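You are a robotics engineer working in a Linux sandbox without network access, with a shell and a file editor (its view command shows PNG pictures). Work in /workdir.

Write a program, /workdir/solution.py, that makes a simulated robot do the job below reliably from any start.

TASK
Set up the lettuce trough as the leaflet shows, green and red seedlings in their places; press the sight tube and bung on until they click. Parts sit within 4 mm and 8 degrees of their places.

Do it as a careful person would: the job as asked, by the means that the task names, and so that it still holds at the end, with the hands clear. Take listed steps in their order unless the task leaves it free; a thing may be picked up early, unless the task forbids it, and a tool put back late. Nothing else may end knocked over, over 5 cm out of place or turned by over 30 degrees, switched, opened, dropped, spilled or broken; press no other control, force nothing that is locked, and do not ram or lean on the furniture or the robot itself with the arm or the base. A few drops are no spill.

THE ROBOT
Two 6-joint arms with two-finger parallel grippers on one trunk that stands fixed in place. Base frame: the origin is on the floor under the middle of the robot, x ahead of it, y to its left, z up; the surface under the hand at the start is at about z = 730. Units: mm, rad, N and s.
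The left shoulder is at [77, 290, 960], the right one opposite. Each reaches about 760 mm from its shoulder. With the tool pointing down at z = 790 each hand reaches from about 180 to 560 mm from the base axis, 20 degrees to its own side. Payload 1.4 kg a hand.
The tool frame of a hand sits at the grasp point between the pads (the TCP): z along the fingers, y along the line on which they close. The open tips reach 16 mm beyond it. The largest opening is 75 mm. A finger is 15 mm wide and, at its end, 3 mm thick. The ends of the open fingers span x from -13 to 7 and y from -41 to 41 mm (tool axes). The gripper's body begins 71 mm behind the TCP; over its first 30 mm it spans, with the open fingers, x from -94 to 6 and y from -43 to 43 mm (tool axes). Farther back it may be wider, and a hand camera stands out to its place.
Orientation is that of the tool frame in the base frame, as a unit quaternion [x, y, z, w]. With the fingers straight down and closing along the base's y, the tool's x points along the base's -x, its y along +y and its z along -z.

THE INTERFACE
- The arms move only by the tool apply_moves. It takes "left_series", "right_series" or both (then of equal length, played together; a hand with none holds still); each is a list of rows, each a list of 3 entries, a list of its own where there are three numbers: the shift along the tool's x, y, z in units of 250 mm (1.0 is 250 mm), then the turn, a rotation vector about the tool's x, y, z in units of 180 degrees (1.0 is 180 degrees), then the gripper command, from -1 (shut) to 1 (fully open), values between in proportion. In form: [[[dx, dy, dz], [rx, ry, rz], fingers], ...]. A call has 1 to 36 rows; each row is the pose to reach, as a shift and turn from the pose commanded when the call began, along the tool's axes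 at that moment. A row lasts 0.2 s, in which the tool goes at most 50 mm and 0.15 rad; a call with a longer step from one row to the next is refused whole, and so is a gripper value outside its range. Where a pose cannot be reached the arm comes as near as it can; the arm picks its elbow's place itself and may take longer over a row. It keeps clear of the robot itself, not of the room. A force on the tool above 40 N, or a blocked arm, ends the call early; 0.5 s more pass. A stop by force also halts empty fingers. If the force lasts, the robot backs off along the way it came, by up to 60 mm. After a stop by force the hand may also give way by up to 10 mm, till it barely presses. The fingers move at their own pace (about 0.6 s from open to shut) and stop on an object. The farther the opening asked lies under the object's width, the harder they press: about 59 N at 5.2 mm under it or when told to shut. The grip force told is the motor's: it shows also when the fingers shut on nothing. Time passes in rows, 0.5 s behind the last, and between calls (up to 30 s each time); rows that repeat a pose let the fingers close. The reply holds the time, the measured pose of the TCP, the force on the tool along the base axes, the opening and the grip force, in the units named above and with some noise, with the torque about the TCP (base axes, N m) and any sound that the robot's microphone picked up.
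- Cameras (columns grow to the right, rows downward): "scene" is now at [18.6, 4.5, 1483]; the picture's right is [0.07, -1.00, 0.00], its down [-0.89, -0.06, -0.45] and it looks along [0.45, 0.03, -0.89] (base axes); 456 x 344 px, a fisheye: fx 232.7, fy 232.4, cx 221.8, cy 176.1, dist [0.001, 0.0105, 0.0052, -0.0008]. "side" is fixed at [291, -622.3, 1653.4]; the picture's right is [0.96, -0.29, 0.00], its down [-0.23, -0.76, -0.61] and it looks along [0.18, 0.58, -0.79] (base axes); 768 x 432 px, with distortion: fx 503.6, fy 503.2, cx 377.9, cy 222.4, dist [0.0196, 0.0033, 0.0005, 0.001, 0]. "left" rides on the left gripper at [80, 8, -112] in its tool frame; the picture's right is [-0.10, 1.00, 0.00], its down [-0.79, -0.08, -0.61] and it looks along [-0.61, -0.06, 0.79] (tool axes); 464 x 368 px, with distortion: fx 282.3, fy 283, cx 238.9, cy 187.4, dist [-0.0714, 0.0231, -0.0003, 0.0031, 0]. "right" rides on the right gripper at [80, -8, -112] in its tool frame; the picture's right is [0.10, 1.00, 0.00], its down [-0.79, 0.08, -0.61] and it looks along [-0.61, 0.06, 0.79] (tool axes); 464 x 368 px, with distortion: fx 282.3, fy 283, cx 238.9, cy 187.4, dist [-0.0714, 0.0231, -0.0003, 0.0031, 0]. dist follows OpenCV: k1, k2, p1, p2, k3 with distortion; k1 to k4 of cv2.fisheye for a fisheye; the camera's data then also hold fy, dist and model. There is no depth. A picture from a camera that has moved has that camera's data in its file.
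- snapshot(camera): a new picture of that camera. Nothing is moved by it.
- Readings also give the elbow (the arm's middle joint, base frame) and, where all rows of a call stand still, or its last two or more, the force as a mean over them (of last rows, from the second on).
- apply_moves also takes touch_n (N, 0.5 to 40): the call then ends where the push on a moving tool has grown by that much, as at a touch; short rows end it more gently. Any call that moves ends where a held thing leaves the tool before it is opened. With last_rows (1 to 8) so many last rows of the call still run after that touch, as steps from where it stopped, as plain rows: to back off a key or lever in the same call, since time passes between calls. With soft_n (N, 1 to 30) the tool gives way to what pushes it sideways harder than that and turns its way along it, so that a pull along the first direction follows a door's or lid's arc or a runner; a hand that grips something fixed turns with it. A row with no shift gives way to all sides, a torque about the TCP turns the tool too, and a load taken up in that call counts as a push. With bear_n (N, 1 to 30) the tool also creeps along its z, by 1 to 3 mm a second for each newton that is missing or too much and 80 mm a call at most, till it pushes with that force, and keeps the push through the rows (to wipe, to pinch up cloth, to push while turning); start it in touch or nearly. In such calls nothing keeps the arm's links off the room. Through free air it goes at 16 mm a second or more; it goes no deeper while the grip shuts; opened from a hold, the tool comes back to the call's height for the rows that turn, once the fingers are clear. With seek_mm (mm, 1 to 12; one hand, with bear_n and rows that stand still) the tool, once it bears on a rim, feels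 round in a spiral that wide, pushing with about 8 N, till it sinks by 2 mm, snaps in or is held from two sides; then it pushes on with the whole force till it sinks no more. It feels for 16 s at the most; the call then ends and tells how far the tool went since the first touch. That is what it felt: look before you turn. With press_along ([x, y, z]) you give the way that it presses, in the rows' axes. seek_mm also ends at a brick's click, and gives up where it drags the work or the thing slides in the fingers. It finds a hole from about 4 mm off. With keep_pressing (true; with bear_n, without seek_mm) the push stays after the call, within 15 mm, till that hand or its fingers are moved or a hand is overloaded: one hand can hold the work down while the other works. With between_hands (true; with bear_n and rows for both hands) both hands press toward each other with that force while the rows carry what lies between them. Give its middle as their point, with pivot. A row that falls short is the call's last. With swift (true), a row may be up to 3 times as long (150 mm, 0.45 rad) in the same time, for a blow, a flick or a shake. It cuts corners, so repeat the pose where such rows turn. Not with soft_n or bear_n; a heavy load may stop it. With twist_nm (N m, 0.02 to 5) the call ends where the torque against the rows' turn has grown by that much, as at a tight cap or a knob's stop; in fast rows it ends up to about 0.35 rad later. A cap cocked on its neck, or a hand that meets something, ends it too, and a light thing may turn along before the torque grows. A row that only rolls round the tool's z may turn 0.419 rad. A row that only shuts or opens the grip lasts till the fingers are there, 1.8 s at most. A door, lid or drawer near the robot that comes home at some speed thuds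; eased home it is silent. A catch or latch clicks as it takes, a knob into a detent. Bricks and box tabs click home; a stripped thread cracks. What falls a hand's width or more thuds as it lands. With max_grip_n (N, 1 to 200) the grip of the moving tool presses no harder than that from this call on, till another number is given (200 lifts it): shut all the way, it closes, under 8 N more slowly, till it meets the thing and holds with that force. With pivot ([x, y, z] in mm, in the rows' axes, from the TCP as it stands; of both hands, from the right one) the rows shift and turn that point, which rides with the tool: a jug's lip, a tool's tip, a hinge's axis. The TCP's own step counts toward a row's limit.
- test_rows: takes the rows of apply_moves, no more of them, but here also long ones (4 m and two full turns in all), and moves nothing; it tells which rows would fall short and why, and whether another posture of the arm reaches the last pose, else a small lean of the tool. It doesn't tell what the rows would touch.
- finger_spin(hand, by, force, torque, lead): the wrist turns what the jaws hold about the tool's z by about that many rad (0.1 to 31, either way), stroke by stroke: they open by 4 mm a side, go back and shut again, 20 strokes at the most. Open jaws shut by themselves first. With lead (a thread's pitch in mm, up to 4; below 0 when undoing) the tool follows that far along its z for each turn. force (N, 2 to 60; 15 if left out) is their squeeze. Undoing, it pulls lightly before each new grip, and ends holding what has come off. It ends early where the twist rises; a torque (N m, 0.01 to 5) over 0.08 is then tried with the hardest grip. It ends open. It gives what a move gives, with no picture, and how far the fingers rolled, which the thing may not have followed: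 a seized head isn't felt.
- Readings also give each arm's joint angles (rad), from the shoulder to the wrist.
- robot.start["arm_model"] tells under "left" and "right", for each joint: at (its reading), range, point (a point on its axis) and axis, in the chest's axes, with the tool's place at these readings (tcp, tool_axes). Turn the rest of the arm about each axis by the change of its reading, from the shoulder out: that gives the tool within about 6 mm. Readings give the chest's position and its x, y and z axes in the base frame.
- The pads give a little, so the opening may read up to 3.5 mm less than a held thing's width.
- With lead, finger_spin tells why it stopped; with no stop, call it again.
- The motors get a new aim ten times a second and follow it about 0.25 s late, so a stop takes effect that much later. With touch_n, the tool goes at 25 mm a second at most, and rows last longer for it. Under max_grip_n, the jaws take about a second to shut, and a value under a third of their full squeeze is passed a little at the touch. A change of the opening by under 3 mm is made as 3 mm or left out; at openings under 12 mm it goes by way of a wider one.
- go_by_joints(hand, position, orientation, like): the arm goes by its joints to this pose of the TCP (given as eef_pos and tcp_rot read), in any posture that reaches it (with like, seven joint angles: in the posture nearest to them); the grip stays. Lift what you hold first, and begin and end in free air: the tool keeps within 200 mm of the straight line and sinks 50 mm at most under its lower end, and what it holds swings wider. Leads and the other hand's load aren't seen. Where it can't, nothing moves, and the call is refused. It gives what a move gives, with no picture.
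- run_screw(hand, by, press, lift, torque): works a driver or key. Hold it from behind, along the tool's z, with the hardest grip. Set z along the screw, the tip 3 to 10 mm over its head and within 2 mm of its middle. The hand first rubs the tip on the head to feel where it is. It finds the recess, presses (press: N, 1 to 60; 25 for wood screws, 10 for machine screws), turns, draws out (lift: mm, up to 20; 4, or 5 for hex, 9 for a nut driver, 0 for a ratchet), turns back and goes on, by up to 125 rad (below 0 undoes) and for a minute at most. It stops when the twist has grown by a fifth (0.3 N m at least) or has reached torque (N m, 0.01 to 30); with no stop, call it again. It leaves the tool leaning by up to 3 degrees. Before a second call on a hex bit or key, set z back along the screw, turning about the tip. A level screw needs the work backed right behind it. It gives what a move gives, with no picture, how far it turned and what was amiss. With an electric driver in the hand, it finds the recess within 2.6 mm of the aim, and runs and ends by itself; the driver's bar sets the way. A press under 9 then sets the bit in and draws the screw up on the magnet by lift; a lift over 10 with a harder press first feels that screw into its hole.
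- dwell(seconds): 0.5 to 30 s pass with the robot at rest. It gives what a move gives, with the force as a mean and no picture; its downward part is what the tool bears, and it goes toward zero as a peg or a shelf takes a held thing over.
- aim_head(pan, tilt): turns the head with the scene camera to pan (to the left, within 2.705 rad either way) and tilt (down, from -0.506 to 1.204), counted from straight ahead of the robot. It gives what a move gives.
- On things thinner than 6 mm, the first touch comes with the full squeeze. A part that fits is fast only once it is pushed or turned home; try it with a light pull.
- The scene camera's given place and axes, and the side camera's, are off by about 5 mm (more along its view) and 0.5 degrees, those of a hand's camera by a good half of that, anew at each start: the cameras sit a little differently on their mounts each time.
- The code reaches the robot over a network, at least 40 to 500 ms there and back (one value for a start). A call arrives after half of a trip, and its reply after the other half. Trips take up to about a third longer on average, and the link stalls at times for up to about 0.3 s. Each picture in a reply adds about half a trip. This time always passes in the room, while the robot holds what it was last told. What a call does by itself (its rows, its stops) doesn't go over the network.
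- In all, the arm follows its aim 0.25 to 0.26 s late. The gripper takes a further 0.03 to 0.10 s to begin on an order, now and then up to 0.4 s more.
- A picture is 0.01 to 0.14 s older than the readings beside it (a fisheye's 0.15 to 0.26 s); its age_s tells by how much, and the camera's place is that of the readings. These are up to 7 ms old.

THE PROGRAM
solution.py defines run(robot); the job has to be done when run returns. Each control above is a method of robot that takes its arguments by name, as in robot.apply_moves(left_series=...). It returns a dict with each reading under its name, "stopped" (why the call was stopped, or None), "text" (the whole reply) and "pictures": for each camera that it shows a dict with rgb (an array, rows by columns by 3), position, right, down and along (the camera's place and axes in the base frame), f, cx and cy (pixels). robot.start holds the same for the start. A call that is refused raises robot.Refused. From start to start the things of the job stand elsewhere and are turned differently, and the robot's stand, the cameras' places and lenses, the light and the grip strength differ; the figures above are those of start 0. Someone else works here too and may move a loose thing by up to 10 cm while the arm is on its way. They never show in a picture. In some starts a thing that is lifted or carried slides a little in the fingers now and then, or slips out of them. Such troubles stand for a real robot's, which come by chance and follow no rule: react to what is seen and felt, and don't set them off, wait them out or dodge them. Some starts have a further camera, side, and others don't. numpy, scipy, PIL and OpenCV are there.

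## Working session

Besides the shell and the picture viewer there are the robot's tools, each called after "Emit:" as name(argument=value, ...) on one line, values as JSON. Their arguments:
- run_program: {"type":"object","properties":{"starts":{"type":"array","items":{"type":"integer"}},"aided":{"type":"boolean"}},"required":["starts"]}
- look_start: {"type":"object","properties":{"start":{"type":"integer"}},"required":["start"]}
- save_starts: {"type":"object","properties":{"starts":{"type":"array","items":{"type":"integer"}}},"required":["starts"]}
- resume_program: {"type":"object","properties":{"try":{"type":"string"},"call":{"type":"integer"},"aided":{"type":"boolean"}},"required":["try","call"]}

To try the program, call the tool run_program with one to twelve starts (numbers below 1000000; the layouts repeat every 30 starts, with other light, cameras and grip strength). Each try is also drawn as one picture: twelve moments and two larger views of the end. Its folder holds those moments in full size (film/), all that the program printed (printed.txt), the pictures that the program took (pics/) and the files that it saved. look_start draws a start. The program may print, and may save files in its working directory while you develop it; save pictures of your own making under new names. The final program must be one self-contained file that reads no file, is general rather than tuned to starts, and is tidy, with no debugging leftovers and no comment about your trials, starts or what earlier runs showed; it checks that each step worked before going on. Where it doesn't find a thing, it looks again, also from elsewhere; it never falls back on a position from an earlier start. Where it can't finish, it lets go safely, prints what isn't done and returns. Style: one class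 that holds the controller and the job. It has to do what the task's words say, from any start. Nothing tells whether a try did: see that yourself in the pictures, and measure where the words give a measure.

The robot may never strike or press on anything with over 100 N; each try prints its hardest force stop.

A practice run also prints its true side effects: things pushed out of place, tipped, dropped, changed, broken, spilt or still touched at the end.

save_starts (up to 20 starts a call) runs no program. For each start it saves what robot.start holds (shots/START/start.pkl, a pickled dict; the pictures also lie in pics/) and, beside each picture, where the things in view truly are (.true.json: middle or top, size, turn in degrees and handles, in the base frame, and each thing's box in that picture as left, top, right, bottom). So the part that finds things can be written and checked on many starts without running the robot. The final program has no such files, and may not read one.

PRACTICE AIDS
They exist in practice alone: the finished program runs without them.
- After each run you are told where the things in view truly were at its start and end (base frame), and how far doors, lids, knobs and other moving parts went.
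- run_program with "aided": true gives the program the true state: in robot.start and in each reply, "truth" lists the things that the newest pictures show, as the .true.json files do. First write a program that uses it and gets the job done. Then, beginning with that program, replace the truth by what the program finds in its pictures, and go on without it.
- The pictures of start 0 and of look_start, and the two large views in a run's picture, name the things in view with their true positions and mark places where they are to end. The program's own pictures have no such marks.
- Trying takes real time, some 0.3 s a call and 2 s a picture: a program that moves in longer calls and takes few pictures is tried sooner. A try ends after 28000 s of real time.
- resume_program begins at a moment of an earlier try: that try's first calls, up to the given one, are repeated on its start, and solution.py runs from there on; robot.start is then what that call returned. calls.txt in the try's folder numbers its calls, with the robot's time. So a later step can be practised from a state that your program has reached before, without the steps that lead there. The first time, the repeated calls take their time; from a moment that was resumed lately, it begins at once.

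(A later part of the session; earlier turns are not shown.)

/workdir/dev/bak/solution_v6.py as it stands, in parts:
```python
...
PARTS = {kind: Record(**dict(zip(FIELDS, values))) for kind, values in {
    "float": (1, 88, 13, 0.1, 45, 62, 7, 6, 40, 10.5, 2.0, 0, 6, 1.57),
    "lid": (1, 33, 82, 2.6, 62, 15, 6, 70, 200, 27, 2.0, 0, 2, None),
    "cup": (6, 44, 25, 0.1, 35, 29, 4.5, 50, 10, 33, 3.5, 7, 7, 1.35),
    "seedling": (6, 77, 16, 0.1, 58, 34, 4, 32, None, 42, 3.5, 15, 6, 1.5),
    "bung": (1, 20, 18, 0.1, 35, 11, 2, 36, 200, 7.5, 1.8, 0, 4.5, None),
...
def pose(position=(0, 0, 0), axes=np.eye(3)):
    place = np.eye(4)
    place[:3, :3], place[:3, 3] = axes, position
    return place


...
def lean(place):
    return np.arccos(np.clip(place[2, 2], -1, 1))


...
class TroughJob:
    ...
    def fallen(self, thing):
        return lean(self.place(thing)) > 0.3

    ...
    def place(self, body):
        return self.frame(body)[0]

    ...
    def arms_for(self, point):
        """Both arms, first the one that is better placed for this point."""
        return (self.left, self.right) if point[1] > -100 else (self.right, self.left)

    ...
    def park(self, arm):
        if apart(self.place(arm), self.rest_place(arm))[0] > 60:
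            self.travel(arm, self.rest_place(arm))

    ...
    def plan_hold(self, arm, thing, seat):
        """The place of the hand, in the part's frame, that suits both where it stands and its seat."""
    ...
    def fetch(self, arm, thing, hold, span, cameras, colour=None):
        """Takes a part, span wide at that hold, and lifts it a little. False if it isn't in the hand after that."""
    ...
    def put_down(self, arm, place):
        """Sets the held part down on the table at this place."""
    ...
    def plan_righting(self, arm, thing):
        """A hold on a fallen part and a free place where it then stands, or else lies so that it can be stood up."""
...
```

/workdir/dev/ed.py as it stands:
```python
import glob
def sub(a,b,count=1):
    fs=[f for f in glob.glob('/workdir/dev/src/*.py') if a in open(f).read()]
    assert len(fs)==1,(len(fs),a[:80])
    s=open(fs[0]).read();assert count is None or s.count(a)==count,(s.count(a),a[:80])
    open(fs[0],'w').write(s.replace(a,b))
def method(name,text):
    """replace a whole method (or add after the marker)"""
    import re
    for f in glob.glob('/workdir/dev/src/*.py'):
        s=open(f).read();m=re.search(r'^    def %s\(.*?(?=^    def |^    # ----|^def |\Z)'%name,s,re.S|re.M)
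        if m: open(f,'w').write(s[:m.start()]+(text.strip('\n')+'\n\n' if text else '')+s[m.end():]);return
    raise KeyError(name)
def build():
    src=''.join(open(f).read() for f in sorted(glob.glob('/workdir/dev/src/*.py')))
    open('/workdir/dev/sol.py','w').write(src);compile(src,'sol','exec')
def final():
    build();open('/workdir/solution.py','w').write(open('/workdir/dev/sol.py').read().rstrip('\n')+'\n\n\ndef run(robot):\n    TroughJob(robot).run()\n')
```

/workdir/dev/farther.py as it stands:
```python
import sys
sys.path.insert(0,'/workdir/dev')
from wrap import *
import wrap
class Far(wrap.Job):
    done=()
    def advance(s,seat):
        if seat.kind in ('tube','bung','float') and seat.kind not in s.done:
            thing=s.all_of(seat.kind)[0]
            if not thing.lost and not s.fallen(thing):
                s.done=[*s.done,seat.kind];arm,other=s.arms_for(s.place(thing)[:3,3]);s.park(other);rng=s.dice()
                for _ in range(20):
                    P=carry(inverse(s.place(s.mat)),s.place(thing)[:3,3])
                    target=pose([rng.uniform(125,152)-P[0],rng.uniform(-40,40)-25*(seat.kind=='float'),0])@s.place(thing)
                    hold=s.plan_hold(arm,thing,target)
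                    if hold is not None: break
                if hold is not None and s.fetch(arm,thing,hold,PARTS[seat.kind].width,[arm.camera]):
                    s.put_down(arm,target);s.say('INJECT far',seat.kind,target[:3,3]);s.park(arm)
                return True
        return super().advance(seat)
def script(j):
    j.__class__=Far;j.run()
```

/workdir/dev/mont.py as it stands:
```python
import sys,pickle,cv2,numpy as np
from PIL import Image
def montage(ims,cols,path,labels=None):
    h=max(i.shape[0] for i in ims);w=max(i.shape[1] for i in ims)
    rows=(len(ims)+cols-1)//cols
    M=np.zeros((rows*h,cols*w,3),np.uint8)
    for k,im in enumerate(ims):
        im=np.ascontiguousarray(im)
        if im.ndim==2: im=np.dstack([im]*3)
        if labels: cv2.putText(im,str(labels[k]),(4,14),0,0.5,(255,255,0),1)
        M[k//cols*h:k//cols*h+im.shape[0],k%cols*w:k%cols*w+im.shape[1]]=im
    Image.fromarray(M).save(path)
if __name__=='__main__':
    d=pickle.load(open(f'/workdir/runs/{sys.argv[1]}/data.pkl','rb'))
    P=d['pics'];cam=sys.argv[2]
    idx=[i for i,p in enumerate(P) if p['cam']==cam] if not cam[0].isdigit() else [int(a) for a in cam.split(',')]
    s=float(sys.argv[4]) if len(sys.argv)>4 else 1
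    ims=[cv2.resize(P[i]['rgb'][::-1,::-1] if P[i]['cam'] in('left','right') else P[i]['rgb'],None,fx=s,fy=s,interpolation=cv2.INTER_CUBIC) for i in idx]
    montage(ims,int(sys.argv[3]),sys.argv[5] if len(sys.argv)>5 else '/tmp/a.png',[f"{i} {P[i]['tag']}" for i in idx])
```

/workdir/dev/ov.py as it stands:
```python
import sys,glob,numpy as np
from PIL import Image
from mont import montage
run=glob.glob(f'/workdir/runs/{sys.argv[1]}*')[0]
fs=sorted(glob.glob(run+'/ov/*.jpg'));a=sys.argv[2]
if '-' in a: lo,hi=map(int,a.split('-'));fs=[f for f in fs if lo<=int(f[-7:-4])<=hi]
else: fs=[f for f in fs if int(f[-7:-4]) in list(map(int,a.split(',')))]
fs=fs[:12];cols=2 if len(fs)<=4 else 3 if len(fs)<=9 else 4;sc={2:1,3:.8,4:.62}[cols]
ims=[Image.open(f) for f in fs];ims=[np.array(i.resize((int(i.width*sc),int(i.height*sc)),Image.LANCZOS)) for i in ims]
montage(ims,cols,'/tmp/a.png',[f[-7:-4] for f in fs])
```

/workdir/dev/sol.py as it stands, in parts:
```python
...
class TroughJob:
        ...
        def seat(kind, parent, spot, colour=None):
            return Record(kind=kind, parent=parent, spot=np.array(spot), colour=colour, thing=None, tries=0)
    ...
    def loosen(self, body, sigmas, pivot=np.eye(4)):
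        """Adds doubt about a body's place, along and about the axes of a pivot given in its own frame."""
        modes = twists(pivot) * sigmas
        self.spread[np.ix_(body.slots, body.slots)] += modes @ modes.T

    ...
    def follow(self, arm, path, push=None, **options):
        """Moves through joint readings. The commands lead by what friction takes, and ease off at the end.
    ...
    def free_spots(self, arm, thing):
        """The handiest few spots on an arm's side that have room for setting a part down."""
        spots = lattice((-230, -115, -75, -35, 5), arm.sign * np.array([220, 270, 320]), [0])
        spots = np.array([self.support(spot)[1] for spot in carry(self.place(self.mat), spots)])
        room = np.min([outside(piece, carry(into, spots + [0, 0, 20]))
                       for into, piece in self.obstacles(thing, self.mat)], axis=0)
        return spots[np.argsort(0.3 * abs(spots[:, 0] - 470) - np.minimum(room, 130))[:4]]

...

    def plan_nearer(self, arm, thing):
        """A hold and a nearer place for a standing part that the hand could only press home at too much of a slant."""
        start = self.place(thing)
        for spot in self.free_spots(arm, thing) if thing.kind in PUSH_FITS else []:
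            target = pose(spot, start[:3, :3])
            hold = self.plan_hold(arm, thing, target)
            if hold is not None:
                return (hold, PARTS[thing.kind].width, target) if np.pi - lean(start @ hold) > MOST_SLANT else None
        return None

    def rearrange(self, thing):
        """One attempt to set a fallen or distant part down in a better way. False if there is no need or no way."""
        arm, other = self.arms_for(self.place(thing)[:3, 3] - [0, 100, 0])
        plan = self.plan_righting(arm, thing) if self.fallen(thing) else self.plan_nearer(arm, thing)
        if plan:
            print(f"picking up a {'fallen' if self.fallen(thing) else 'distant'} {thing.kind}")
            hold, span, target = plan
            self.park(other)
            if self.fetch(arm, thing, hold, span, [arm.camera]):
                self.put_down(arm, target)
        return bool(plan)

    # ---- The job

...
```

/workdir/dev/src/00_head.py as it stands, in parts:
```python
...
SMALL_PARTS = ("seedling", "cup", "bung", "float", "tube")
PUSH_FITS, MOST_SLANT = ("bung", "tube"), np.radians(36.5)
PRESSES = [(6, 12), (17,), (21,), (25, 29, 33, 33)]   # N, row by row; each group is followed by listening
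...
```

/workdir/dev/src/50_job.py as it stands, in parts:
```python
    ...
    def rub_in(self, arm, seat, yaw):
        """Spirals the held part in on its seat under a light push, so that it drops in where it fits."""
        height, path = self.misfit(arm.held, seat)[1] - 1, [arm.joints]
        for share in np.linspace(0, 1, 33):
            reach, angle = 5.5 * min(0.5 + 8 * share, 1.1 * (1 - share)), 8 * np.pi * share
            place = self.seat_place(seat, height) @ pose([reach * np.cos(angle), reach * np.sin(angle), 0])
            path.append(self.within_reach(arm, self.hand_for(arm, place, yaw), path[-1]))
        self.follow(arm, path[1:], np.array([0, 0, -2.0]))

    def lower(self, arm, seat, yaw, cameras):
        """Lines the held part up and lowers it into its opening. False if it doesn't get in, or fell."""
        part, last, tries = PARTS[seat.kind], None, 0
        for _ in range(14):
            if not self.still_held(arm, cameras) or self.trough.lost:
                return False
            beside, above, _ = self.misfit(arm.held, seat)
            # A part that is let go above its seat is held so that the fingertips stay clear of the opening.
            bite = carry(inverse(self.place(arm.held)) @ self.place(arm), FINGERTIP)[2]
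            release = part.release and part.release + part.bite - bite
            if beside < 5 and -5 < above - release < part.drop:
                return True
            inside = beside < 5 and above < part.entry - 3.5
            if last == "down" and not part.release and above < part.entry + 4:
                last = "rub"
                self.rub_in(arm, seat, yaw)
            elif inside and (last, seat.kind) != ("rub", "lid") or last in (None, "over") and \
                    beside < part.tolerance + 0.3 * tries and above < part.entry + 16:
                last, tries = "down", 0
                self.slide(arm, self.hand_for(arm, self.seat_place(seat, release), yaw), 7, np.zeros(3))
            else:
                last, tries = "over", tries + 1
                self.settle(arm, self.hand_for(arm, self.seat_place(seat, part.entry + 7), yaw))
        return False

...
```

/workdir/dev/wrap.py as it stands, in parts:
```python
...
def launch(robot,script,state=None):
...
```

```bash
cd /workdir/dev; python3 ov.py 075_start1 36-66
```

```text
(no output)
```

View /tmp/a.png

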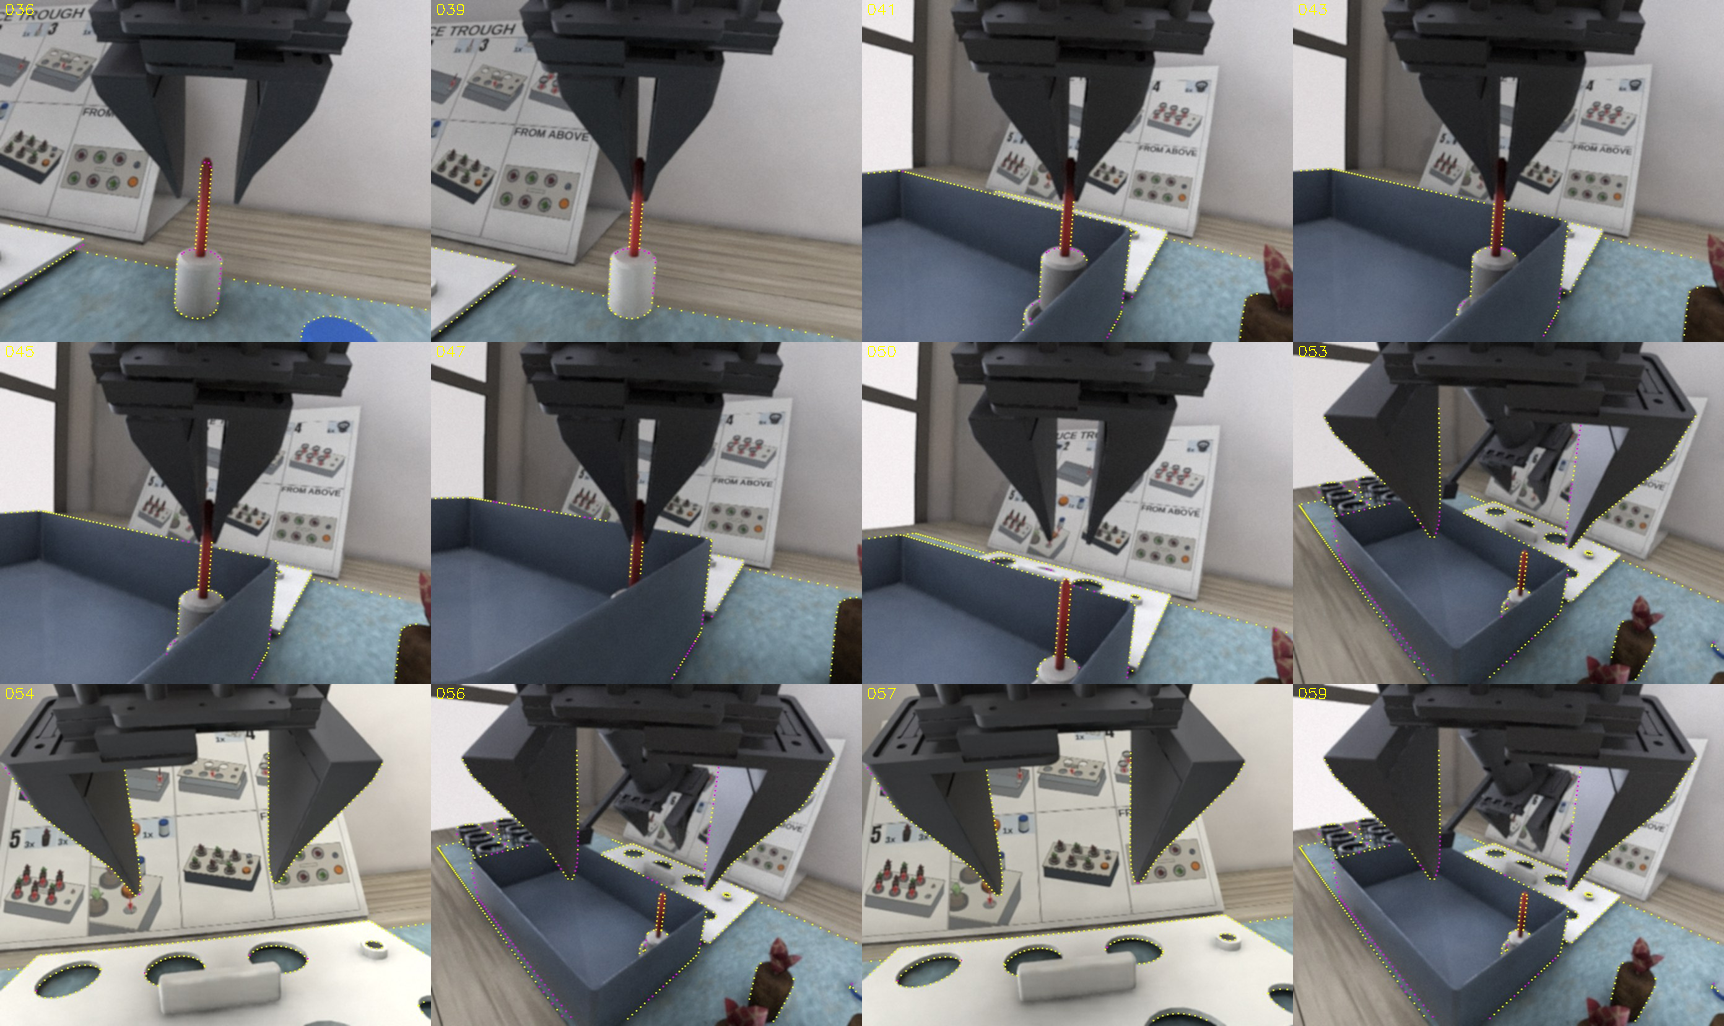

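```bash
cd /workdir/dev; python3 - <<'E'
from ed import *
sub('''        self.follow(arm, path[1:], np.array([0, 0, -2.0]))
''','''        self.follow(arm, path[1:], np.array([0, 0, -2.0]))
        self.loosen(self.trough, [3, 3, 0, 0, 0, 0.015])   # once in, the part may drag the trough along
''')
sub('''            if beside < 5 and -5 < above - release < part.drop:
                return True
            inside = beside < 5 and above < part.entry - 3.5
''','''            inside = beside < (9 if last == "rub" and seat.kind != "lid" else 5) and above < part.entry - 3.5
            if (inside or beside < 5) and -5 < above - release < part.drop:
                return True
''')
sub("np.radians(36.5)","np.radians(40)")
build()
E
sed -n '/def lower/,/return False$/p' src/50_job.py | head -5; grep -n "def lower" -A 28 src/50_job.py
cat > farther2.py <<'E'
import sys
sys.path.insert(0,'/workdir/dev')
from farther import *
class Enough(Exception): pass
class Far2(Far):
    def advance(s,seat):
        if seat.kind=='cup' or seat.tries>1: raise Enough
        return super().advance(seat)
    def send(s,*a,**k):
        if time.time()-s.t0>480: raise Enough
        return super().send(*a,**k)
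def script(j):
    j.__class__=Far2
    try: j.run()
    except Enough: pass
E
cat > ../solution.py <<'E'
import sys
sys.path.insert(0,'/workdir/dev')
from farther2 import *
def run(robot): launch(robot,script)
E
python3 -c "import farther2"
```

```text
    def lower(self, arm, seat, yaw, cameras):
        """Lines the held part up and lowers it into its opening. False if it doesn't get in, or fell."""
        part, last, tries = PARTS[seat.kind], None, 0
        for _ in range(14):
            if not self.still_held(arm, cameras) or self.trough.lost:
207:    def lower(self, arm, seat, yaw, cameras):
208-        """Lines the held part up and lowers it into its opening. False if it doesn't get in, or fell."""
209-        part, last, tries = PARTS[seat.kind], None, 0
210-        for _ in range(14):
211-            if not self.still_held(arm, cameras) or self.trough.lost:
212-                return False
213-            beside, above, _ = self.misfit(arm.held, seat)
214-            # A part that is let go above its seat is held so that the fingertips stay clear of the opening.
215-            bite = carry(inverse(self.place(arm.held)) @ self.place(arm), FINGERTIP)[2]
216-            release = part.release and part.release + part.bite - bite
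217-            inside = beside < (9 if last == "rub" and seat.kind != "lid" else 5) and above < part.entry - 3.5
218-            if (inside or beside < 5) and -5 < above - release < part.drop:
219-                return True
220-            if last == "down" and not part.release and above < part.entry + 4:
221-                last = "rub"
222-                self.rub_in(arm, seat, yaw)
223-            elif inside and (last, seat.kind) != ("rub", "lid") or last in (None, "over") and \
224-                    beside < part.tolerance + 0.3 * tries and above < part.entry + 16:
225-                last, tries = "down", 0
226-                self.slide(arm, self.hand_for(arm, self.seat_place(seat, release), yaw), 7, np.zeros(3))
227-            else:
228-                last, tries = "over", tries + 1
229-                self.settle(arm, self.hand_for(arm, self.seat_place(seat, part.entry + 7), yaw))
230-        return False
231-
232-    def press_home(self, arm):
233-        """Pushes the held part straight down, harder and harder, till it clicks."""
234-        joints, force, self.snapped = arm.joints, 0, False
235-        tool, points, axes = forward(arm, joints)
```

Emit:
run_program(starts=[1,3,4,6,9,12], aided=true)

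```text
start 1: the program ran to its end; ended at 202 s after 94 calls; force stops 0; side effects: none; picture: runs/076_start1/film.png
truly, at the start (base frame, mm): lettuce trough middle [478.0, 32.0, 773.0], turned -90.0 degrees; level float middle [634.0, -204.0, 783.0], turned -90.0 degrees; trough lid middle [652.0, 31.0, 755.0], turned -90.0 degrees; net cup middle [456.0, 267.0, 761.0], turned -90.0 degrees; green lettuce seedling middle [453.0, -278.0, 777.0], turned -90.0 degrees; net cup middle [456.0, 342.0, 761.0], turned -90.0 degrees; red lettuce seedling middle [454.0, -203.0, 777.0], turned -40.0 degrees; net cup middle [456.0, 417.0, 761.0], turned -90.0 degrees; green lettuce seedling middle [533.0, -279.0, 777.0], turned 10.0 degrees; net cup middle [536.0, 266.0, 761.0], turned -90.0 degrees; red lettuce seedling middle [453.0, -353.0, 777.0], turned 60.0 degrees; net cup middle [536.0, 341.0, 761.0], turned -90.0 degrees; green lettuce seedling middle [533.0, -354.0, 777.0], turned 110.0 degrees; net cup middle [536.0, 416.0, 761.0], turned -90.0 degrees; red lettuce seedling middle [534.0, -204.0, 777.0], turned 160.0 degrees; sight tube middle [633.0, -279.0, 762.0], turned -90.0 degrees
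truly, at the end (base frame, mm): lettuce trough middle [475.0, 31.0, 773.0], turned -91.0 degrees; level float middle [502.0, -88.0, 787.0], turned -75.0 degrees; trough lid middle [474.0, 32.0, 816.0], turned -91.0 degrees; net cup middle [456.0, 267.0, 761.0], turned -90.0 degrees; green lettuce seedling middle [453.0, -278.0, 777.0], turned -90.0 degrees; net cup middle [456.0, 342.0, 761.0], turned -90.0 degrees; red lettuce seedling middle [454.0, -203.0, 777.0], turned -40.0 degrees; net cup middle [456.0, 417.0, 761.0], turned -90.0 degrees; green lettuce seedling middle [533.0, -279.0, 777.0], turned 10.0 degrees; net cup middle [536.0, 266.0, 761.0], turned -90.0 degrees; red lettuce seedling middle [453.0, -353.0, 777.0], turned 60.0 degrees; net cup middle [536.0, 341.0, 761.0], turned -90.0 degrees; green lettuce seedling middle [533.0, -354.0, 777.0], turned 110.0 degrees; net cup middle [536.0, 416.0, 761.0], turned -90.0 degrees; red lettuce seedling middle [534.0, -204.0, 777.0], turned 160.0 degrees; sight tube middle [633.0, -279.0, 762.0], turned -90.0 degrees
SUM lid 1.4/0 float1 1.5/0 cup6 279.8/0 red3 344.8/0 green3 356.7/0 tube1 243.8/0
 real 246 sim 201 calls 94

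start 3: the program ran to its end; ended at 187 s after 93 calls; force stops 0; side effects: none; picture: runs/076_start3/film.png
truly, at the start (base frame, mm): lettuce trough middle [488.0, 30.0, 773.0], turned -90.0 degrees; level float middle [645.0, -205.0, 783.0], turned -90.0 degrees; trough lid middle [662.0, 30.0, 755.0], turned -90.0 degrees; net cup middle [465.0, 265.0, 761.0], turned -90.0 degrees; green lettuce seedling middle [465.0, -280.0, 777.0], turned -90.0 degrees; net cup middle [465.0, 340.0, 761.0], turned -90.0 degrees; red lettuce seedling middle [465.0, -205.0, 777.0], turned -40.0 degrees; net cup middle [465.0, 415.0, 761.0], turned -90.0 degrees; green lettuce seedling middle [545.0, -280.0, 777.0], turned 10.0 degrees; net cup middle [545.0, 265.0, 761.0], turned -90.0 degrees; red lettuce seedling middle [465.0, -355.0, 777.0], turned 60.0 degrees; net cup middle [545.0, 340.0, 761.0], turned -90.0 degrees; green lettuce seedling middle [545.0, -355.0, 777.0], turned 110.0 degrees; net cup middle [545.0, 415.0, 761.0], turned -90.0 degrees; red lettuce seedling middle [545.0, -205.0, 777.0], turned 160.0 degrees; sight tube middle [645.0, -280.0, 762.0], turned -90.0 degrees
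truly, at the end (base frame, mm): lettuce trough middle [486.0, 29.0, 773.0], turned -90.0 degrees; level float middle [515.0, -89.0, 787.0], turned -77.0 degrees; trough lid middle [487.0, 30.0, 816.0], turned -90.0 degrees; net cup middle [465.0, 265.0, 761.0], turned -90.0 degrees; green lettuce seedling middle [465.0, -280.0, 777.0], turned -90.0 degrees; net cup middle [465.0, 340.0, 761.0], turned -90.0 degrees; red lettuce seedling middle [465.0, -205.0, 777.0], turned -40.0 degrees; net cup middle [465.0, 415.0, 761.0], turned -90.0 degrees; green lettuce seedling middle [545.0, -280.0, 777.0], turned 10.0 degrees; net cup middle [545.0, 265.0, 761.0], turned -90.0 degrees; red lettuce seedling middle [465.0, -355.0, 777.0], turned 60.0 degrees; net cup middle [545.0, 340.0, 761.0], turned -90.0 degrees; green lettuce seedling middle [545.0, -355.0, 777.0], turned 110.0 degrees; net cup middle [545.0, 415.0, 761.0], turned -90.0 degrees; red lettuce seedling middle [545.0, -205.0, 777.0], turned 160.0 degrees; sight tube middle [645.0, -280.0, 762.0], turned -90.0 degrees
SUM lid 1.4/0 float1 2.2/0 cup6 280.3/0 red3 345.8/0 green3 354.5/0 tube1 241.7/0
 real 231 sim 186 calls 93

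start 4: the program ran to its end; ended at 190 s after 84 calls; force stops 0; side effects: none; picture: runs/076_start4/film.png
truly, at the start (base frame, mm): lettuce trough middle [474.0, 34.0, 773.0], turned -91.0 degrees; level float middle [629.0, -203.0, 783.0], turned -91.0 degrees; trough lid middle [648.0, 32.0, 755.0], turned -91.0 degrees; net cup middle [454.0, 269.0, 761.0], turned -91.0 degrees; green lettuce seedling middle [448.0, -276.0, 777.0], turned -91.0 degrees; net cup middle [455.0, 344.0, 761.0], turned -91.0 degrees; red lettuce seedling middle [449.0, -201.0, 777.0], turned -41.0 degrees; net cup middle [456.0, 419.0, 761.0], turned -91.0 degrees; green lettuce seedling middle [528.0, -277.0, 777.0], turned 9.0 degrees; net cup middle [534.0, 268.0, 761.0], turned -91.0 degrees; red lettuce seedling middle [447.0, -351.0, 777.0], turned 59.0 degrees; net cup middle [535.0, 343.0, 761.0], turned -91.0 degrees; green lettuce seedling middle [527.0, -352.0, 777.0], turned 109.0 degrees; net cup middle [536.0, 418.0, 761.0], turned -91.0 degrees; red lettuce seedling middle [529.0, -202.0, 777.0], turned 159.0 degrees; sight tube middle [628.0, -278.0, 762.0], turned -91.0 degrees
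truly, at the end (base frame, mm): lettuce trough middle [472.0, 33.0, 773.0], turned -91.0 degrees; level float middle [498.0, -86.0, 787.0], turned -93.0 degrees; trough lid middle [471.0, 34.0, 816.0], turned -91.0 degrees; net cup middle [454.0, 269.0, 761.0], turned -91.0 degrees; green lettuce seedling middle [448.0, -276.0, 777.0], turned -91.0 degrees; net cup middle [455.0, 344.0, 761.0], turned -91.0 degrees; red lettuce seedling middle [449.0, -201.0, 777.0], turned -41.0 degrees; net cup middle [456.0, 419.0, 761.0], turned -91.0 degrees; green lettuce seedling middle [528.0, -277.0, 777.0], turned 9.0 degrees; net cup middle [534.0, 268.0, 761.0], turned -91.0 degrees; red lettuce seedling middle [447.0, -351.0, 777.0], turned 59.0 degrees; net cup middle [535.0, 343.0, 761.0], turned -91.0 degrees; green lettuce seedling middle [527.0, -352.0, 777.0], turned 109.0 degrees; net cup middle [536.0, 418.0, 761.0], turned -91.0 degrees; red lettuce seedling middle [529.0, -202.0, 777.0], turned 159.0 degrees; sight tube middle [628.0, -278.0, 762.0], turned -91.0 degrees
SUM lid 1.4/0 float1 1.8/0 cup6 280.0/0 red3 345.3/0 green3 355.8/0 tube1 243.5/0
 real 222 sim 188 calls 84

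start 6: the program ran to its end; ended at 217 s after 100 calls; force stops 0; side effects: none; picture: runs/076_start6/film.png
truly, at the start (base frame, mm): lettuce trough middle [480.0, 35.0, 773.0], turned -90.0 degrees; level float middle [637.0, -200.0, 783.0], turned -90.0 degrees; trough lid middle [654.0, 35.0, 755.0], turned -90.0 degrees; net cup middle [458.0, 270.0, 761.0], turned -90.0 degrees; green lettuce seedling middle [457.0, -275.0, 777.0], turned -90.0 degrees; net cup middle [458.0, 345.0, 761.0], turned -90.0 degrees; red lettuce seedling middle [457.0, -200.0, 777.0], turned -40.0 degrees; net cup middle [458.0, 420.0, 761.0], turned -90.0 degrees; green lettuce seedling middle [537.0, -275.0, 777.0], turned 10.0 degrees; net cup middle [538.0, 270.0, 761.0], turned -90.0 degrees; red lettuce seedling middle [457.0, -350.0, 777.0], turned 60.0 degrees; net cup middle [538.0, 345.0, 761.0], turned -90.0 degrees; green lettuce seedling middle [537.0, -350.0, 777.0], turned 110.0 degrees; net cup middle [538.0, 420.0, 761.0], turned -90.0 degrees; red lettuce seedling middle [537.0, -200.0, 777.0], turned 160.0 degrees; sight tube middle [637.0, -275.0, 762.0], turned -90.0 degrees
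truly, at the end (base frame, mm): lettuce trough middle [475.0, 31.0, 773.0], turned -93.0 degrees; level float middle [498.0, -88.0, 787.0], turned -54.0 degrees; trough lid middle [475.0, 32.0, 816.0], turned -93.0 degrees; net cup middle [459.0, 270.0, 761.0], turned -90.0 degrees; green lettuce seedling middle [460.0, -276.0, 777.0], turned -90.0 degrees; net cup middle [459.0, 345.0, 761.0], turned -90.0 degrees; red lettuce seedling middle [459.0, -201.0, 777.0], turned -40.0 degrees; net cup middle [459.0, 420.0, 761.0], turned -90.0 degrees; green lettuce seedling middle [540.0, -276.0, 777.0], turned 10.0 degrees; net cup middle [539.0, 270.0, 761.0], turned -90.0 degrees; red lettuce seedling middle [460.0, -351.0, 777.0], turned 60.0 degrees; net cup middle [539.0, 345.0, 761.0], turned -90.0 degrees; green lettuce seedling middle [539.0, -351.0, 777.0], turned 110.0 degrees; net cup middle [539.0, 420.0, 761.0], turned -90.0 degrees; red lettuce seedling middle [540.0, -201.0, 777.0], turned 160.0 degrees; sight tube middle [640.0, -276.0, 762.0], turned -90.0 degrees
SUM lid 1.0/0 float1 1.0/0 cup6 285.2/0 red3 340.0/0 green3 357.3/0 tube1 246.4/0
 real 265 sim 215 calls 100

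start 9: the program ran to its end; ended at 198 s after 80 calls; force stops 0; side effects: none; picture: runs/076_start9/film.png
truly, at the start (base frame, mm): lettuce trough middle [484.0, 30.0, 773.0], turned -90.0 degrees; level float middle [643.0, -204.0, 783.0], turned -90.0 degrees; trough lid middle [658.0, 31.0, 755.0], turned -90.0 degrees; net cup middle [459.0, 265.0, 761.0], turned -90.0 degrees; green lettuce seedling middle [463.0, -280.0, 777.0], turned -90.0 degrees; net cup middle [458.0, 340.0, 761.0], turned -90.0 degrees; red lettuce seedling middle [463.0, -205.0, 777.0], turned -40.0 degrees; net cup middle [458.0, 415.0, 761.0], turned -90.0 degrees; green lettuce seedling middle [543.0, -279.0, 777.0], turned 10.0 degrees; net cup middle [539.0, 265.0, 761.0], turned -90.0 degrees; red lettuce seedling middle [464.0, -355.0, 777.0], turned 60.0 degrees; net cup middle [538.0, 340.0, 761.0], turned -90.0 degrees; green lettuce seedling middle [544.0, -354.0, 777.0], turned 110.0 degrees; net cup middle [538.0, 415.0, 761.0], turned -90.0 degrees; red lettuce seedling middle [543.0, -204.0, 777.0], turned 160.0 degrees; sight tube middle [643.0, -279.0, 762.0], turned -90.0 degrees
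truly, at the end (base frame, mm): lettuce trough middle [483.0, 30.0, 773.0], turned -89.0 degrees; level float middle [515.0, -88.0, 787.0], turned -71.0 degrees; trough lid middle [482.0, 31.0, 816.0], turned -89.0 degrees; net cup middle [459.0, 265.0, 761.0], turned -90.0 degrees; green lettuce seedling middle [463.0, -280.0, 777.0], turned -90.0 degrees; net cup middle [458.0, 340.0, 761.0], turned -90.0 degrees; red lettuce seedling middle [463.0, -205.0, 777.0], turned -40.0 degrees; net cup middle [458.0, 415.0, 761.0], turned -90.0 degrees; green lettuce seedling middle [543.0, -279.0, 777.0], turned 10.0 degrees; net cup middle [539.0, 265.0, 761.0], turned -90.0 degrees; red lettuce seedling middle [464.0, -355.0, 777.0], turned 60.0 degrees; net cup middle [538.0, 340.0, 761.0], turned -90.0 degrees; green lettuce seedling middle [544.0, -354.0, 777.0], turned 110.0 degrees; net cup middle [538.0, 415.0, 761.0], turned -90.0 degrees; red lettuce seedling middle [543.0, -204.0, 777.0], turned 160.0 degrees; sight tube middle [643.0, -279.0, 762.0], turned -90.0 degrees
SUM lid 1.4/0 float1 1.8/0 cup6 280.1/0 red3 347.0/0 green3 354.7/0 tube1 242.7/0
 real 208 sim 196 calls 80

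start 12: the program ran to its end; ended at 192 s after 84 calls; force stops 0; side effects: none; picture: runs/076_start12/film.png
truly, at the start (base frame, mm): lettuce trough middle [484.0, 43.0, 773.0], turned -90.0 degrees; level float middle [642.0, -191.0, 783.0], turned -90.0 degrees; trough lid middle [658.0, 44.0, 755.0], turned -90.0 degrees; net cup middle [459.0, 278.0, 761.0], turned -90.0 degrees; green lettuce seedling middle [463.0, -267.0, 777.0], turned -90.0 degrees; net cup middle [459.0, 353.0, 761.0], turned -90.0 degrees; red lettuce seedling middle [462.0, -192.0, 777.0], turned -40.0 degrees; net cup middle [458.0, 428.0, 761.0], turned -90.0 degrees; green lettuce seedling middle [543.0, -267.0, 777.0], turned 10.0 degrees; net cup middle [539.0, 278.0, 761.0], turned -90.0 degrees; red lettuce seedling middle [463.0, -342.0, 777.0], turned 60.0 degrees; net cup middle [539.0, 353.0, 761.0], turned -90.0 degrees; green lettuce seedling middle [543.0, -342.0, 777.0], turned 110.0 degrees; net cup middle [538.0, 428.0, 761.0], turned -90.0 degrees; red lettuce seedling middle [542.0, -192.0, 777.0], turned 160.0 degrees; sight tube middle [643.0, -266.0, 762.0], turned -90.0 degrees
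truly, at the end (base frame, mm): lettuce trough middle [483.0, 43.0, 773.0], turned -90.0 degrees; level float middle [515.0, -75.0, 787.0], turned -81.0 degrees; trough lid middle [483.0, 43.0, 816.0], turned -89.0 degrees; net cup middle [459.0, 278.0, 761.0], turned -90.0 degrees; green lettuce seedling middle [463.0, -267.0, 777.0], turned -90.0 degrees; net cup middle [459.0, 353.0, 761.0], turned -90.0 degrees; red lettuce seedling middle [462.0, -192.0, 777.0], turned -40.0 degrees; net cup middle [458.0, 428.0, 761.0], turned -90.0 degrees; green lettuce seedling middle [543.0, -267.0, 777.0], turned 10.0 degrees; net cup middle [539.0, 278.0, 761.0], turned -90.0 degrees; red lettuce seedling middle [463.0, -342.0, 777.0], turned 60.0 degrees; net cup middle [539.0, 353.0, 761.0], turned -90.0 degrees; green lettuce seedling middle [543.0, -342.0, 777.0], turned 110.0 degrees; net cup middle [538.0, 428.0, 761.0], turned -90.0 degrees; red lettuce seedling middle [542.0, -192.0, 777.0], turned 160.0 degrees; sight tube middle [643.0, -266.0, 762.0], turned -90.0 degrees
SUM lid 0.0/0 float1 1.0/0 cup6 280.6/0 red3 345.9/0 green3 354.6/0 tube1 241.7/0
 real 219 sim 190 calls 84
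```

```bash
cd /workdir; cp dev/bak/solution_v6.py solution.py; for d in runs/076_start*; do echo "== $d"; grep -E "INJECT|picking|LOST|END |PLAN (floa)|slipped|trouble|rubbed|misfit float" $d/trace.txt | cut -c1-100 | awk 'NR<=24'; done
```

```text
== runs/076_start1
#19 t56 PLAN float [ 647.1 -197.9  734.8] yaw 10 tilt 47 room 16 real 69
#31 t83 INJECT far float [ 707.4 -214.   734.8]
#32 t90 PLAN float [ 707.4 -214.   734.8] yaw 8 tilt 44 room 20 real 97
#41 t114 misfit float [-4.3 -4.4 29. ] lean 1.5 
#43 t117 misfit float [-0.8 -1.5 15.4] lean 0.1 
#45 t120 misfit float [ 1.3 -0.  10.8] lean 0.5 
#46 t128 rubbed
#47 t128 misfit float [-5.1 -1.5  3.6] lean 1.1 
#50 t132 misfit float [-0.6  0.3 -0.4] lean 0.2 
#50 t132 ==== END 0 OK
#86 t196 rubbed
#93 t201 ==== END 1 OK
== runs/076_start12
#19 t58 PLAN float [ 654.  -193.4  734.5] yaw 10 tilt 47 room 16 real 70
#31 t86 INJECT far float [ 733.5 -242.4  734.5]
#32 t93 PLAN float [ 733.5 -242.4  734.5] yaw 17 tilt 47 room 14 real 100
#43 t121 misfit float [ 3.1 -3.1 26.1] lean 0.6 
#45 t124 misfit float [ 2.7 -0.2 16.6] lean 0.3 
#47 t127 misfit float [ 1.2 -1.4 17.2] lean 0.2 
#49 t130 misfit float [ 0.5 -0.6  0.3] lean 0.1 
#52 t134 misfit float [0.6 0.2 0.3] lean 0.6 
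#52 t134 ==== END 0 OK
#76 t185 rubbed
#83 t190 ==== END 1 OK
== runs/076_start3
#15 t45 PLAN float [ 662.8 -197.1  729.7] yaw 10 tilt 44 room 24 real 56
#27 t71 INJECT far float [ 717.8 -208.1  729.7]
#28 t78 PLAN float [ 717.8 -208.1  729.7] yaw 8 tilt 44 room 15 real 88
#37 t101 misfit float [-1.6 -2.9 24.9] lean 1.0 
#39 t104 misfit float [-0.4  0.4 15. ] lean 0.1 
#41 t106 misfit float [ 2.   1.5 11.7] lean 0.6 
#42 t115 rubbed
#43 t115 misfit float [-4.1 -0.9  2.3] lean 1.1 
#46 t118 misfit float [-0.2 -0.  -0.2] lean 0.1 
#46 t118 ==== END 0 OK
#85 t181 rubbed
#92 t186 ==== END 1 OK
== runs/076_start4
#19 t55 PLAN float [ 629.5 -201.6  737. ] yaw 10 tilt 44 room 24 real 68
#31 t82 INJECT far float [ 708.6 -258.8  737. ]
#32 t89 PLAN float [ 708.6 -258.8  737. ] yaw 4 tilt 44 room 17 real 97
#43 t116 misfit float [-2.7 -0.7 26.4] lean 0.7 
#45 t119 misfit float [-0.2 -0.5 15.7] lean 0.3 
#47 t122 misfit float [ 2.1  0.7 11.1] lean 0.4 
#48 t130 rubbed
#49 t130 misfit float [-1.9 -0.9  2.8] lean 0.9 
#52 t134 misfit float [ 0.1  0.  -0.1] lean 0.5 
#52 t134 ==== END 0 OK
#76 t183 rubbed
#83 t188 ==== END 1 OK
== runs/076_start6
#19 t54 PLAN float [ 655.2 -193.9  739.7] yaw 10 tilt 47 room 17 real 58
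#31 t82 INJECT far float [ 721.  -249.8  739.7]
#32 t88 PLAN float [ 721.  -249.8  739.7] yaw -8 tilt 47 room 15 real 90
#41 t113 misfit float [-5.3  0.1 24.5] lean 0.6 
#43 t116 misfit float [-1.5 -0.1 15.2] lean 0.3 
#45 t119 misfit float [ 1.2  0.7 11.4] lean 0.3 
#46 t128 rubbed
#47 t128 misfit float [-4.  -1.3  3.7] lean 1.2 
#50 t132 misfit float [-0.2  0.2 -0.1] lean 0.3 
#50 t132 ==== END 0 OK
#77 t185 rubbed
#92 t210 rubbed
#99 t215 ==== END 1 OK
== runs/076_start9
#19 t60 PLAN float [ 641.4 -198.7  735.3] yaw 10 tilt 47 room 16 real 60
#31 t91 INJECT far float [ 719.1 -235.9  735.3]
#32 t98 PLAN float [ 719.1 -235.9  735.3] yaw 6 tilt 44 room 19 real 94
#41 t124 misfit float [-3.1 -1.9 25.2] lean 1.0 
#43 t128 misfit float [ 0.9 -1.8 17.3] lean 0.1 
#45 t130 misfit float [ 1.2 -0.7 -0.1] lean 0.1 
#48 t135 misfit float [ 0.7 -0.2  0.2] lean 0.5 
#48 t135 ==== END 0 OK
#72 t190 rubbed
#79 t196 ==== END 1 OK
```

```bash
cd /workdir/dev; python3 - <<'E'
from ed import *
method('plan_nearer','''
    def plan_nearer(self, arm, thing):
        """A hold and a nearer place for a standing part, if the hand can only take it at too much of a slant."""
        start = self.place(thing)
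        for spot in self.free_spots(arm, thing):
            target = pose(spot, start[:3, :3])
            hold = self.plan_hold(arm, thing, target)
            if hold is not None:
                return (hold, PARTS[thing.kind].width, target) if np.pi - lean(start @ hold) > MOST_SLANT else None
        return None
''')
method('rearrange','''
    def rearrange(self, thing):
        """One attempt to set a fallen or distant part down in a better way. False if there is no need or no way."""
        (arm, other), fallen = self.arms_for(self.place(thing)[:3, 3] - [0, 100, 0]), self.fallen(thing)
        plan = self.plan_righting(arm, thing) if fallen else thing.kind in PUSH_FITS and self.plan_nearer(arm, thing)
        if plan:
            print(f"picking up a {'fallen' if fallen else 'distant'} {thing.kind}")
            hold, span, target = plan
            self.park(other)
            if self.fetch(arm, thing, hold, span, [arm.camera]):
                self.put_down(arm, target)
        return bool(plan)
''')
sub('''PUSH_FITS, MOST_SLANT = ("bung", "tube"), np.radians(40)
''','''PUSH_FITS = ("bung", "tube")
MOST_SLANT = np.radians(40)   # of a hand that presses a push fit home
''')
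final()
E
cd ..; cp solution.py dev/bak/solution_v7.py; cp -r dev/src dev/bak/src_077; awk 'length>120' solution.py | wc -l; diff dev/bak/solution_v6.py solution.py; python3 -m pyflakes solution.py 2>&1 | head; grep -nE "^import|^from|open\(" solution.py
```

```text
0
64a65,66
> PUSH_FITS = ("bung", "tube")
> MOST_SLANT = np.radians(40)   # of a hand that presses a push fit home
1377a1380
>         self.loosen(self.trough, [3, 3, 0, 0, 0, 0.015])   # once in, the part may drag the trough along
1389c1392,1393
<             if beside < 5 and -5 < above - release < part.drop:
---
>             inside = beside < (9 if last == "rub" and seat.kind != "lid" else 5) and above < part.entry - 3.5
>             if (inside or beside < 5) and -5 < above - release < part.drop:
1391d1394
<             inside = beside < 5 and above < part.entry - 3.5
1435c1438,1446
<     # ---- Standing up a part that has fallen over
---
>     # ---- Standing up a part that has fallen over, or fetching one from afar
> 
>     def free_spots(self, arm, thing):
>         """The handiest few spots on an arm's side that have room for setting a part down."""
>         spots = lattice((-230, -115, -75, -35, 5), arm.sign * np.array([220, 270, 320]), [0])
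>         spots = np.array([self.support(spot)[1] for spot in carry(self.place(self.mat), spots)])
>         room = np.min([outside(piece, carry(into, spots + [0, 0, 20]))
>                        for into, piece in self.obstacles(thing, self.mat)], axis=0)
>         return spots[np.argsort(0.3 * abs(spots[:, 0] - 470) - np.minimum(room, 130))[:4]]
1454,1458c1465
<         spots = lattice((-230, -115, -75, -35, 5), arm.sign * np.array([220, 270, 320]), [0])
<         spots = np.array([self.support(spot)[1] for spot in carry(self.place(self.mat), spots)])
<         room = np.min([outside(piece, carry(into, spots + [0, 0, 20]))
<                        for into, piece in self.obstacles(thing, self.mat)], axis=0)
<         spots = spots[np.argsort(0.3 * abs(spots[:, 0] - 470) - np.minimum(room, 130))[:4]]
---
>         spots = self.free_spots(arm, thing)
1471,1474c1478,1491
<     def stand_up(self, thing):
<         """One attempt to stand a fallen part up, or to bring it nearer to that. False if there is no way."""
<         arm, other = self.arms_for(self.place(thing)[:3, 3] - [0, 100, 0])
<         plan = self.plan_righting(arm, thing)
---
>     def plan_nearer(self, arm, thing):
>         """A hold and a nearer place for a standing part, if the hand can only take it at too much of a slant."""
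>         start = self.place(thing)
>         for spot in self.free_spots(arm, thing):
>             target = pose(spot, start[:3, :3])
>             hold = self.plan_hold(arm, thing, target)
>             if hold is not None:
>                 return (hold, PARTS[thing.kind].width, target) if np.pi - lean(start @ hold) > MOST_SLANT else None
>         return None
> 
>     def rearrange(self, thing):
>         """One attempt to set a fallen or distant part down in a better way. False if there is no need or no way."""
>         (arm, other), fallen = self.arms_for(self.place(thing)[:3, 3] - [0, 100, 0]), self.fallen(thing)
>         plan = self.plan_righting(arm, thing) if fallen else thing.kind in PUSH_FITS and self.plan_nearer(arm, thing)
1476c1493
<             print(f"picking up a fallen {thing.kind}")
---
>             print(f"picking up a {'fallen' if fallen else 'distant'} {thing.kind}")
1497c1514
<                 if not (self.stand_up(thing) if self.fallen(thing) else self.install(seat, thing)):
---
>                 if not (self.rearrange(thing) or not self.fallen(thing) and self.install(seat, thing)):
1566c1583
<             needs_click = seat.kind in ("bung", "tube")
---
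>             needs_click = seat.kind in PUSH_FITS
python3.13: No module named pyflakes
6:from contextlib import suppress
7:from itertools import product
8:from types import SimpleNamespace as Record
10:import cv2
11:import numpy as np
12:from scipy.spatial import ConvexHull
13:from scipy.spatial.transform import Rotation
```

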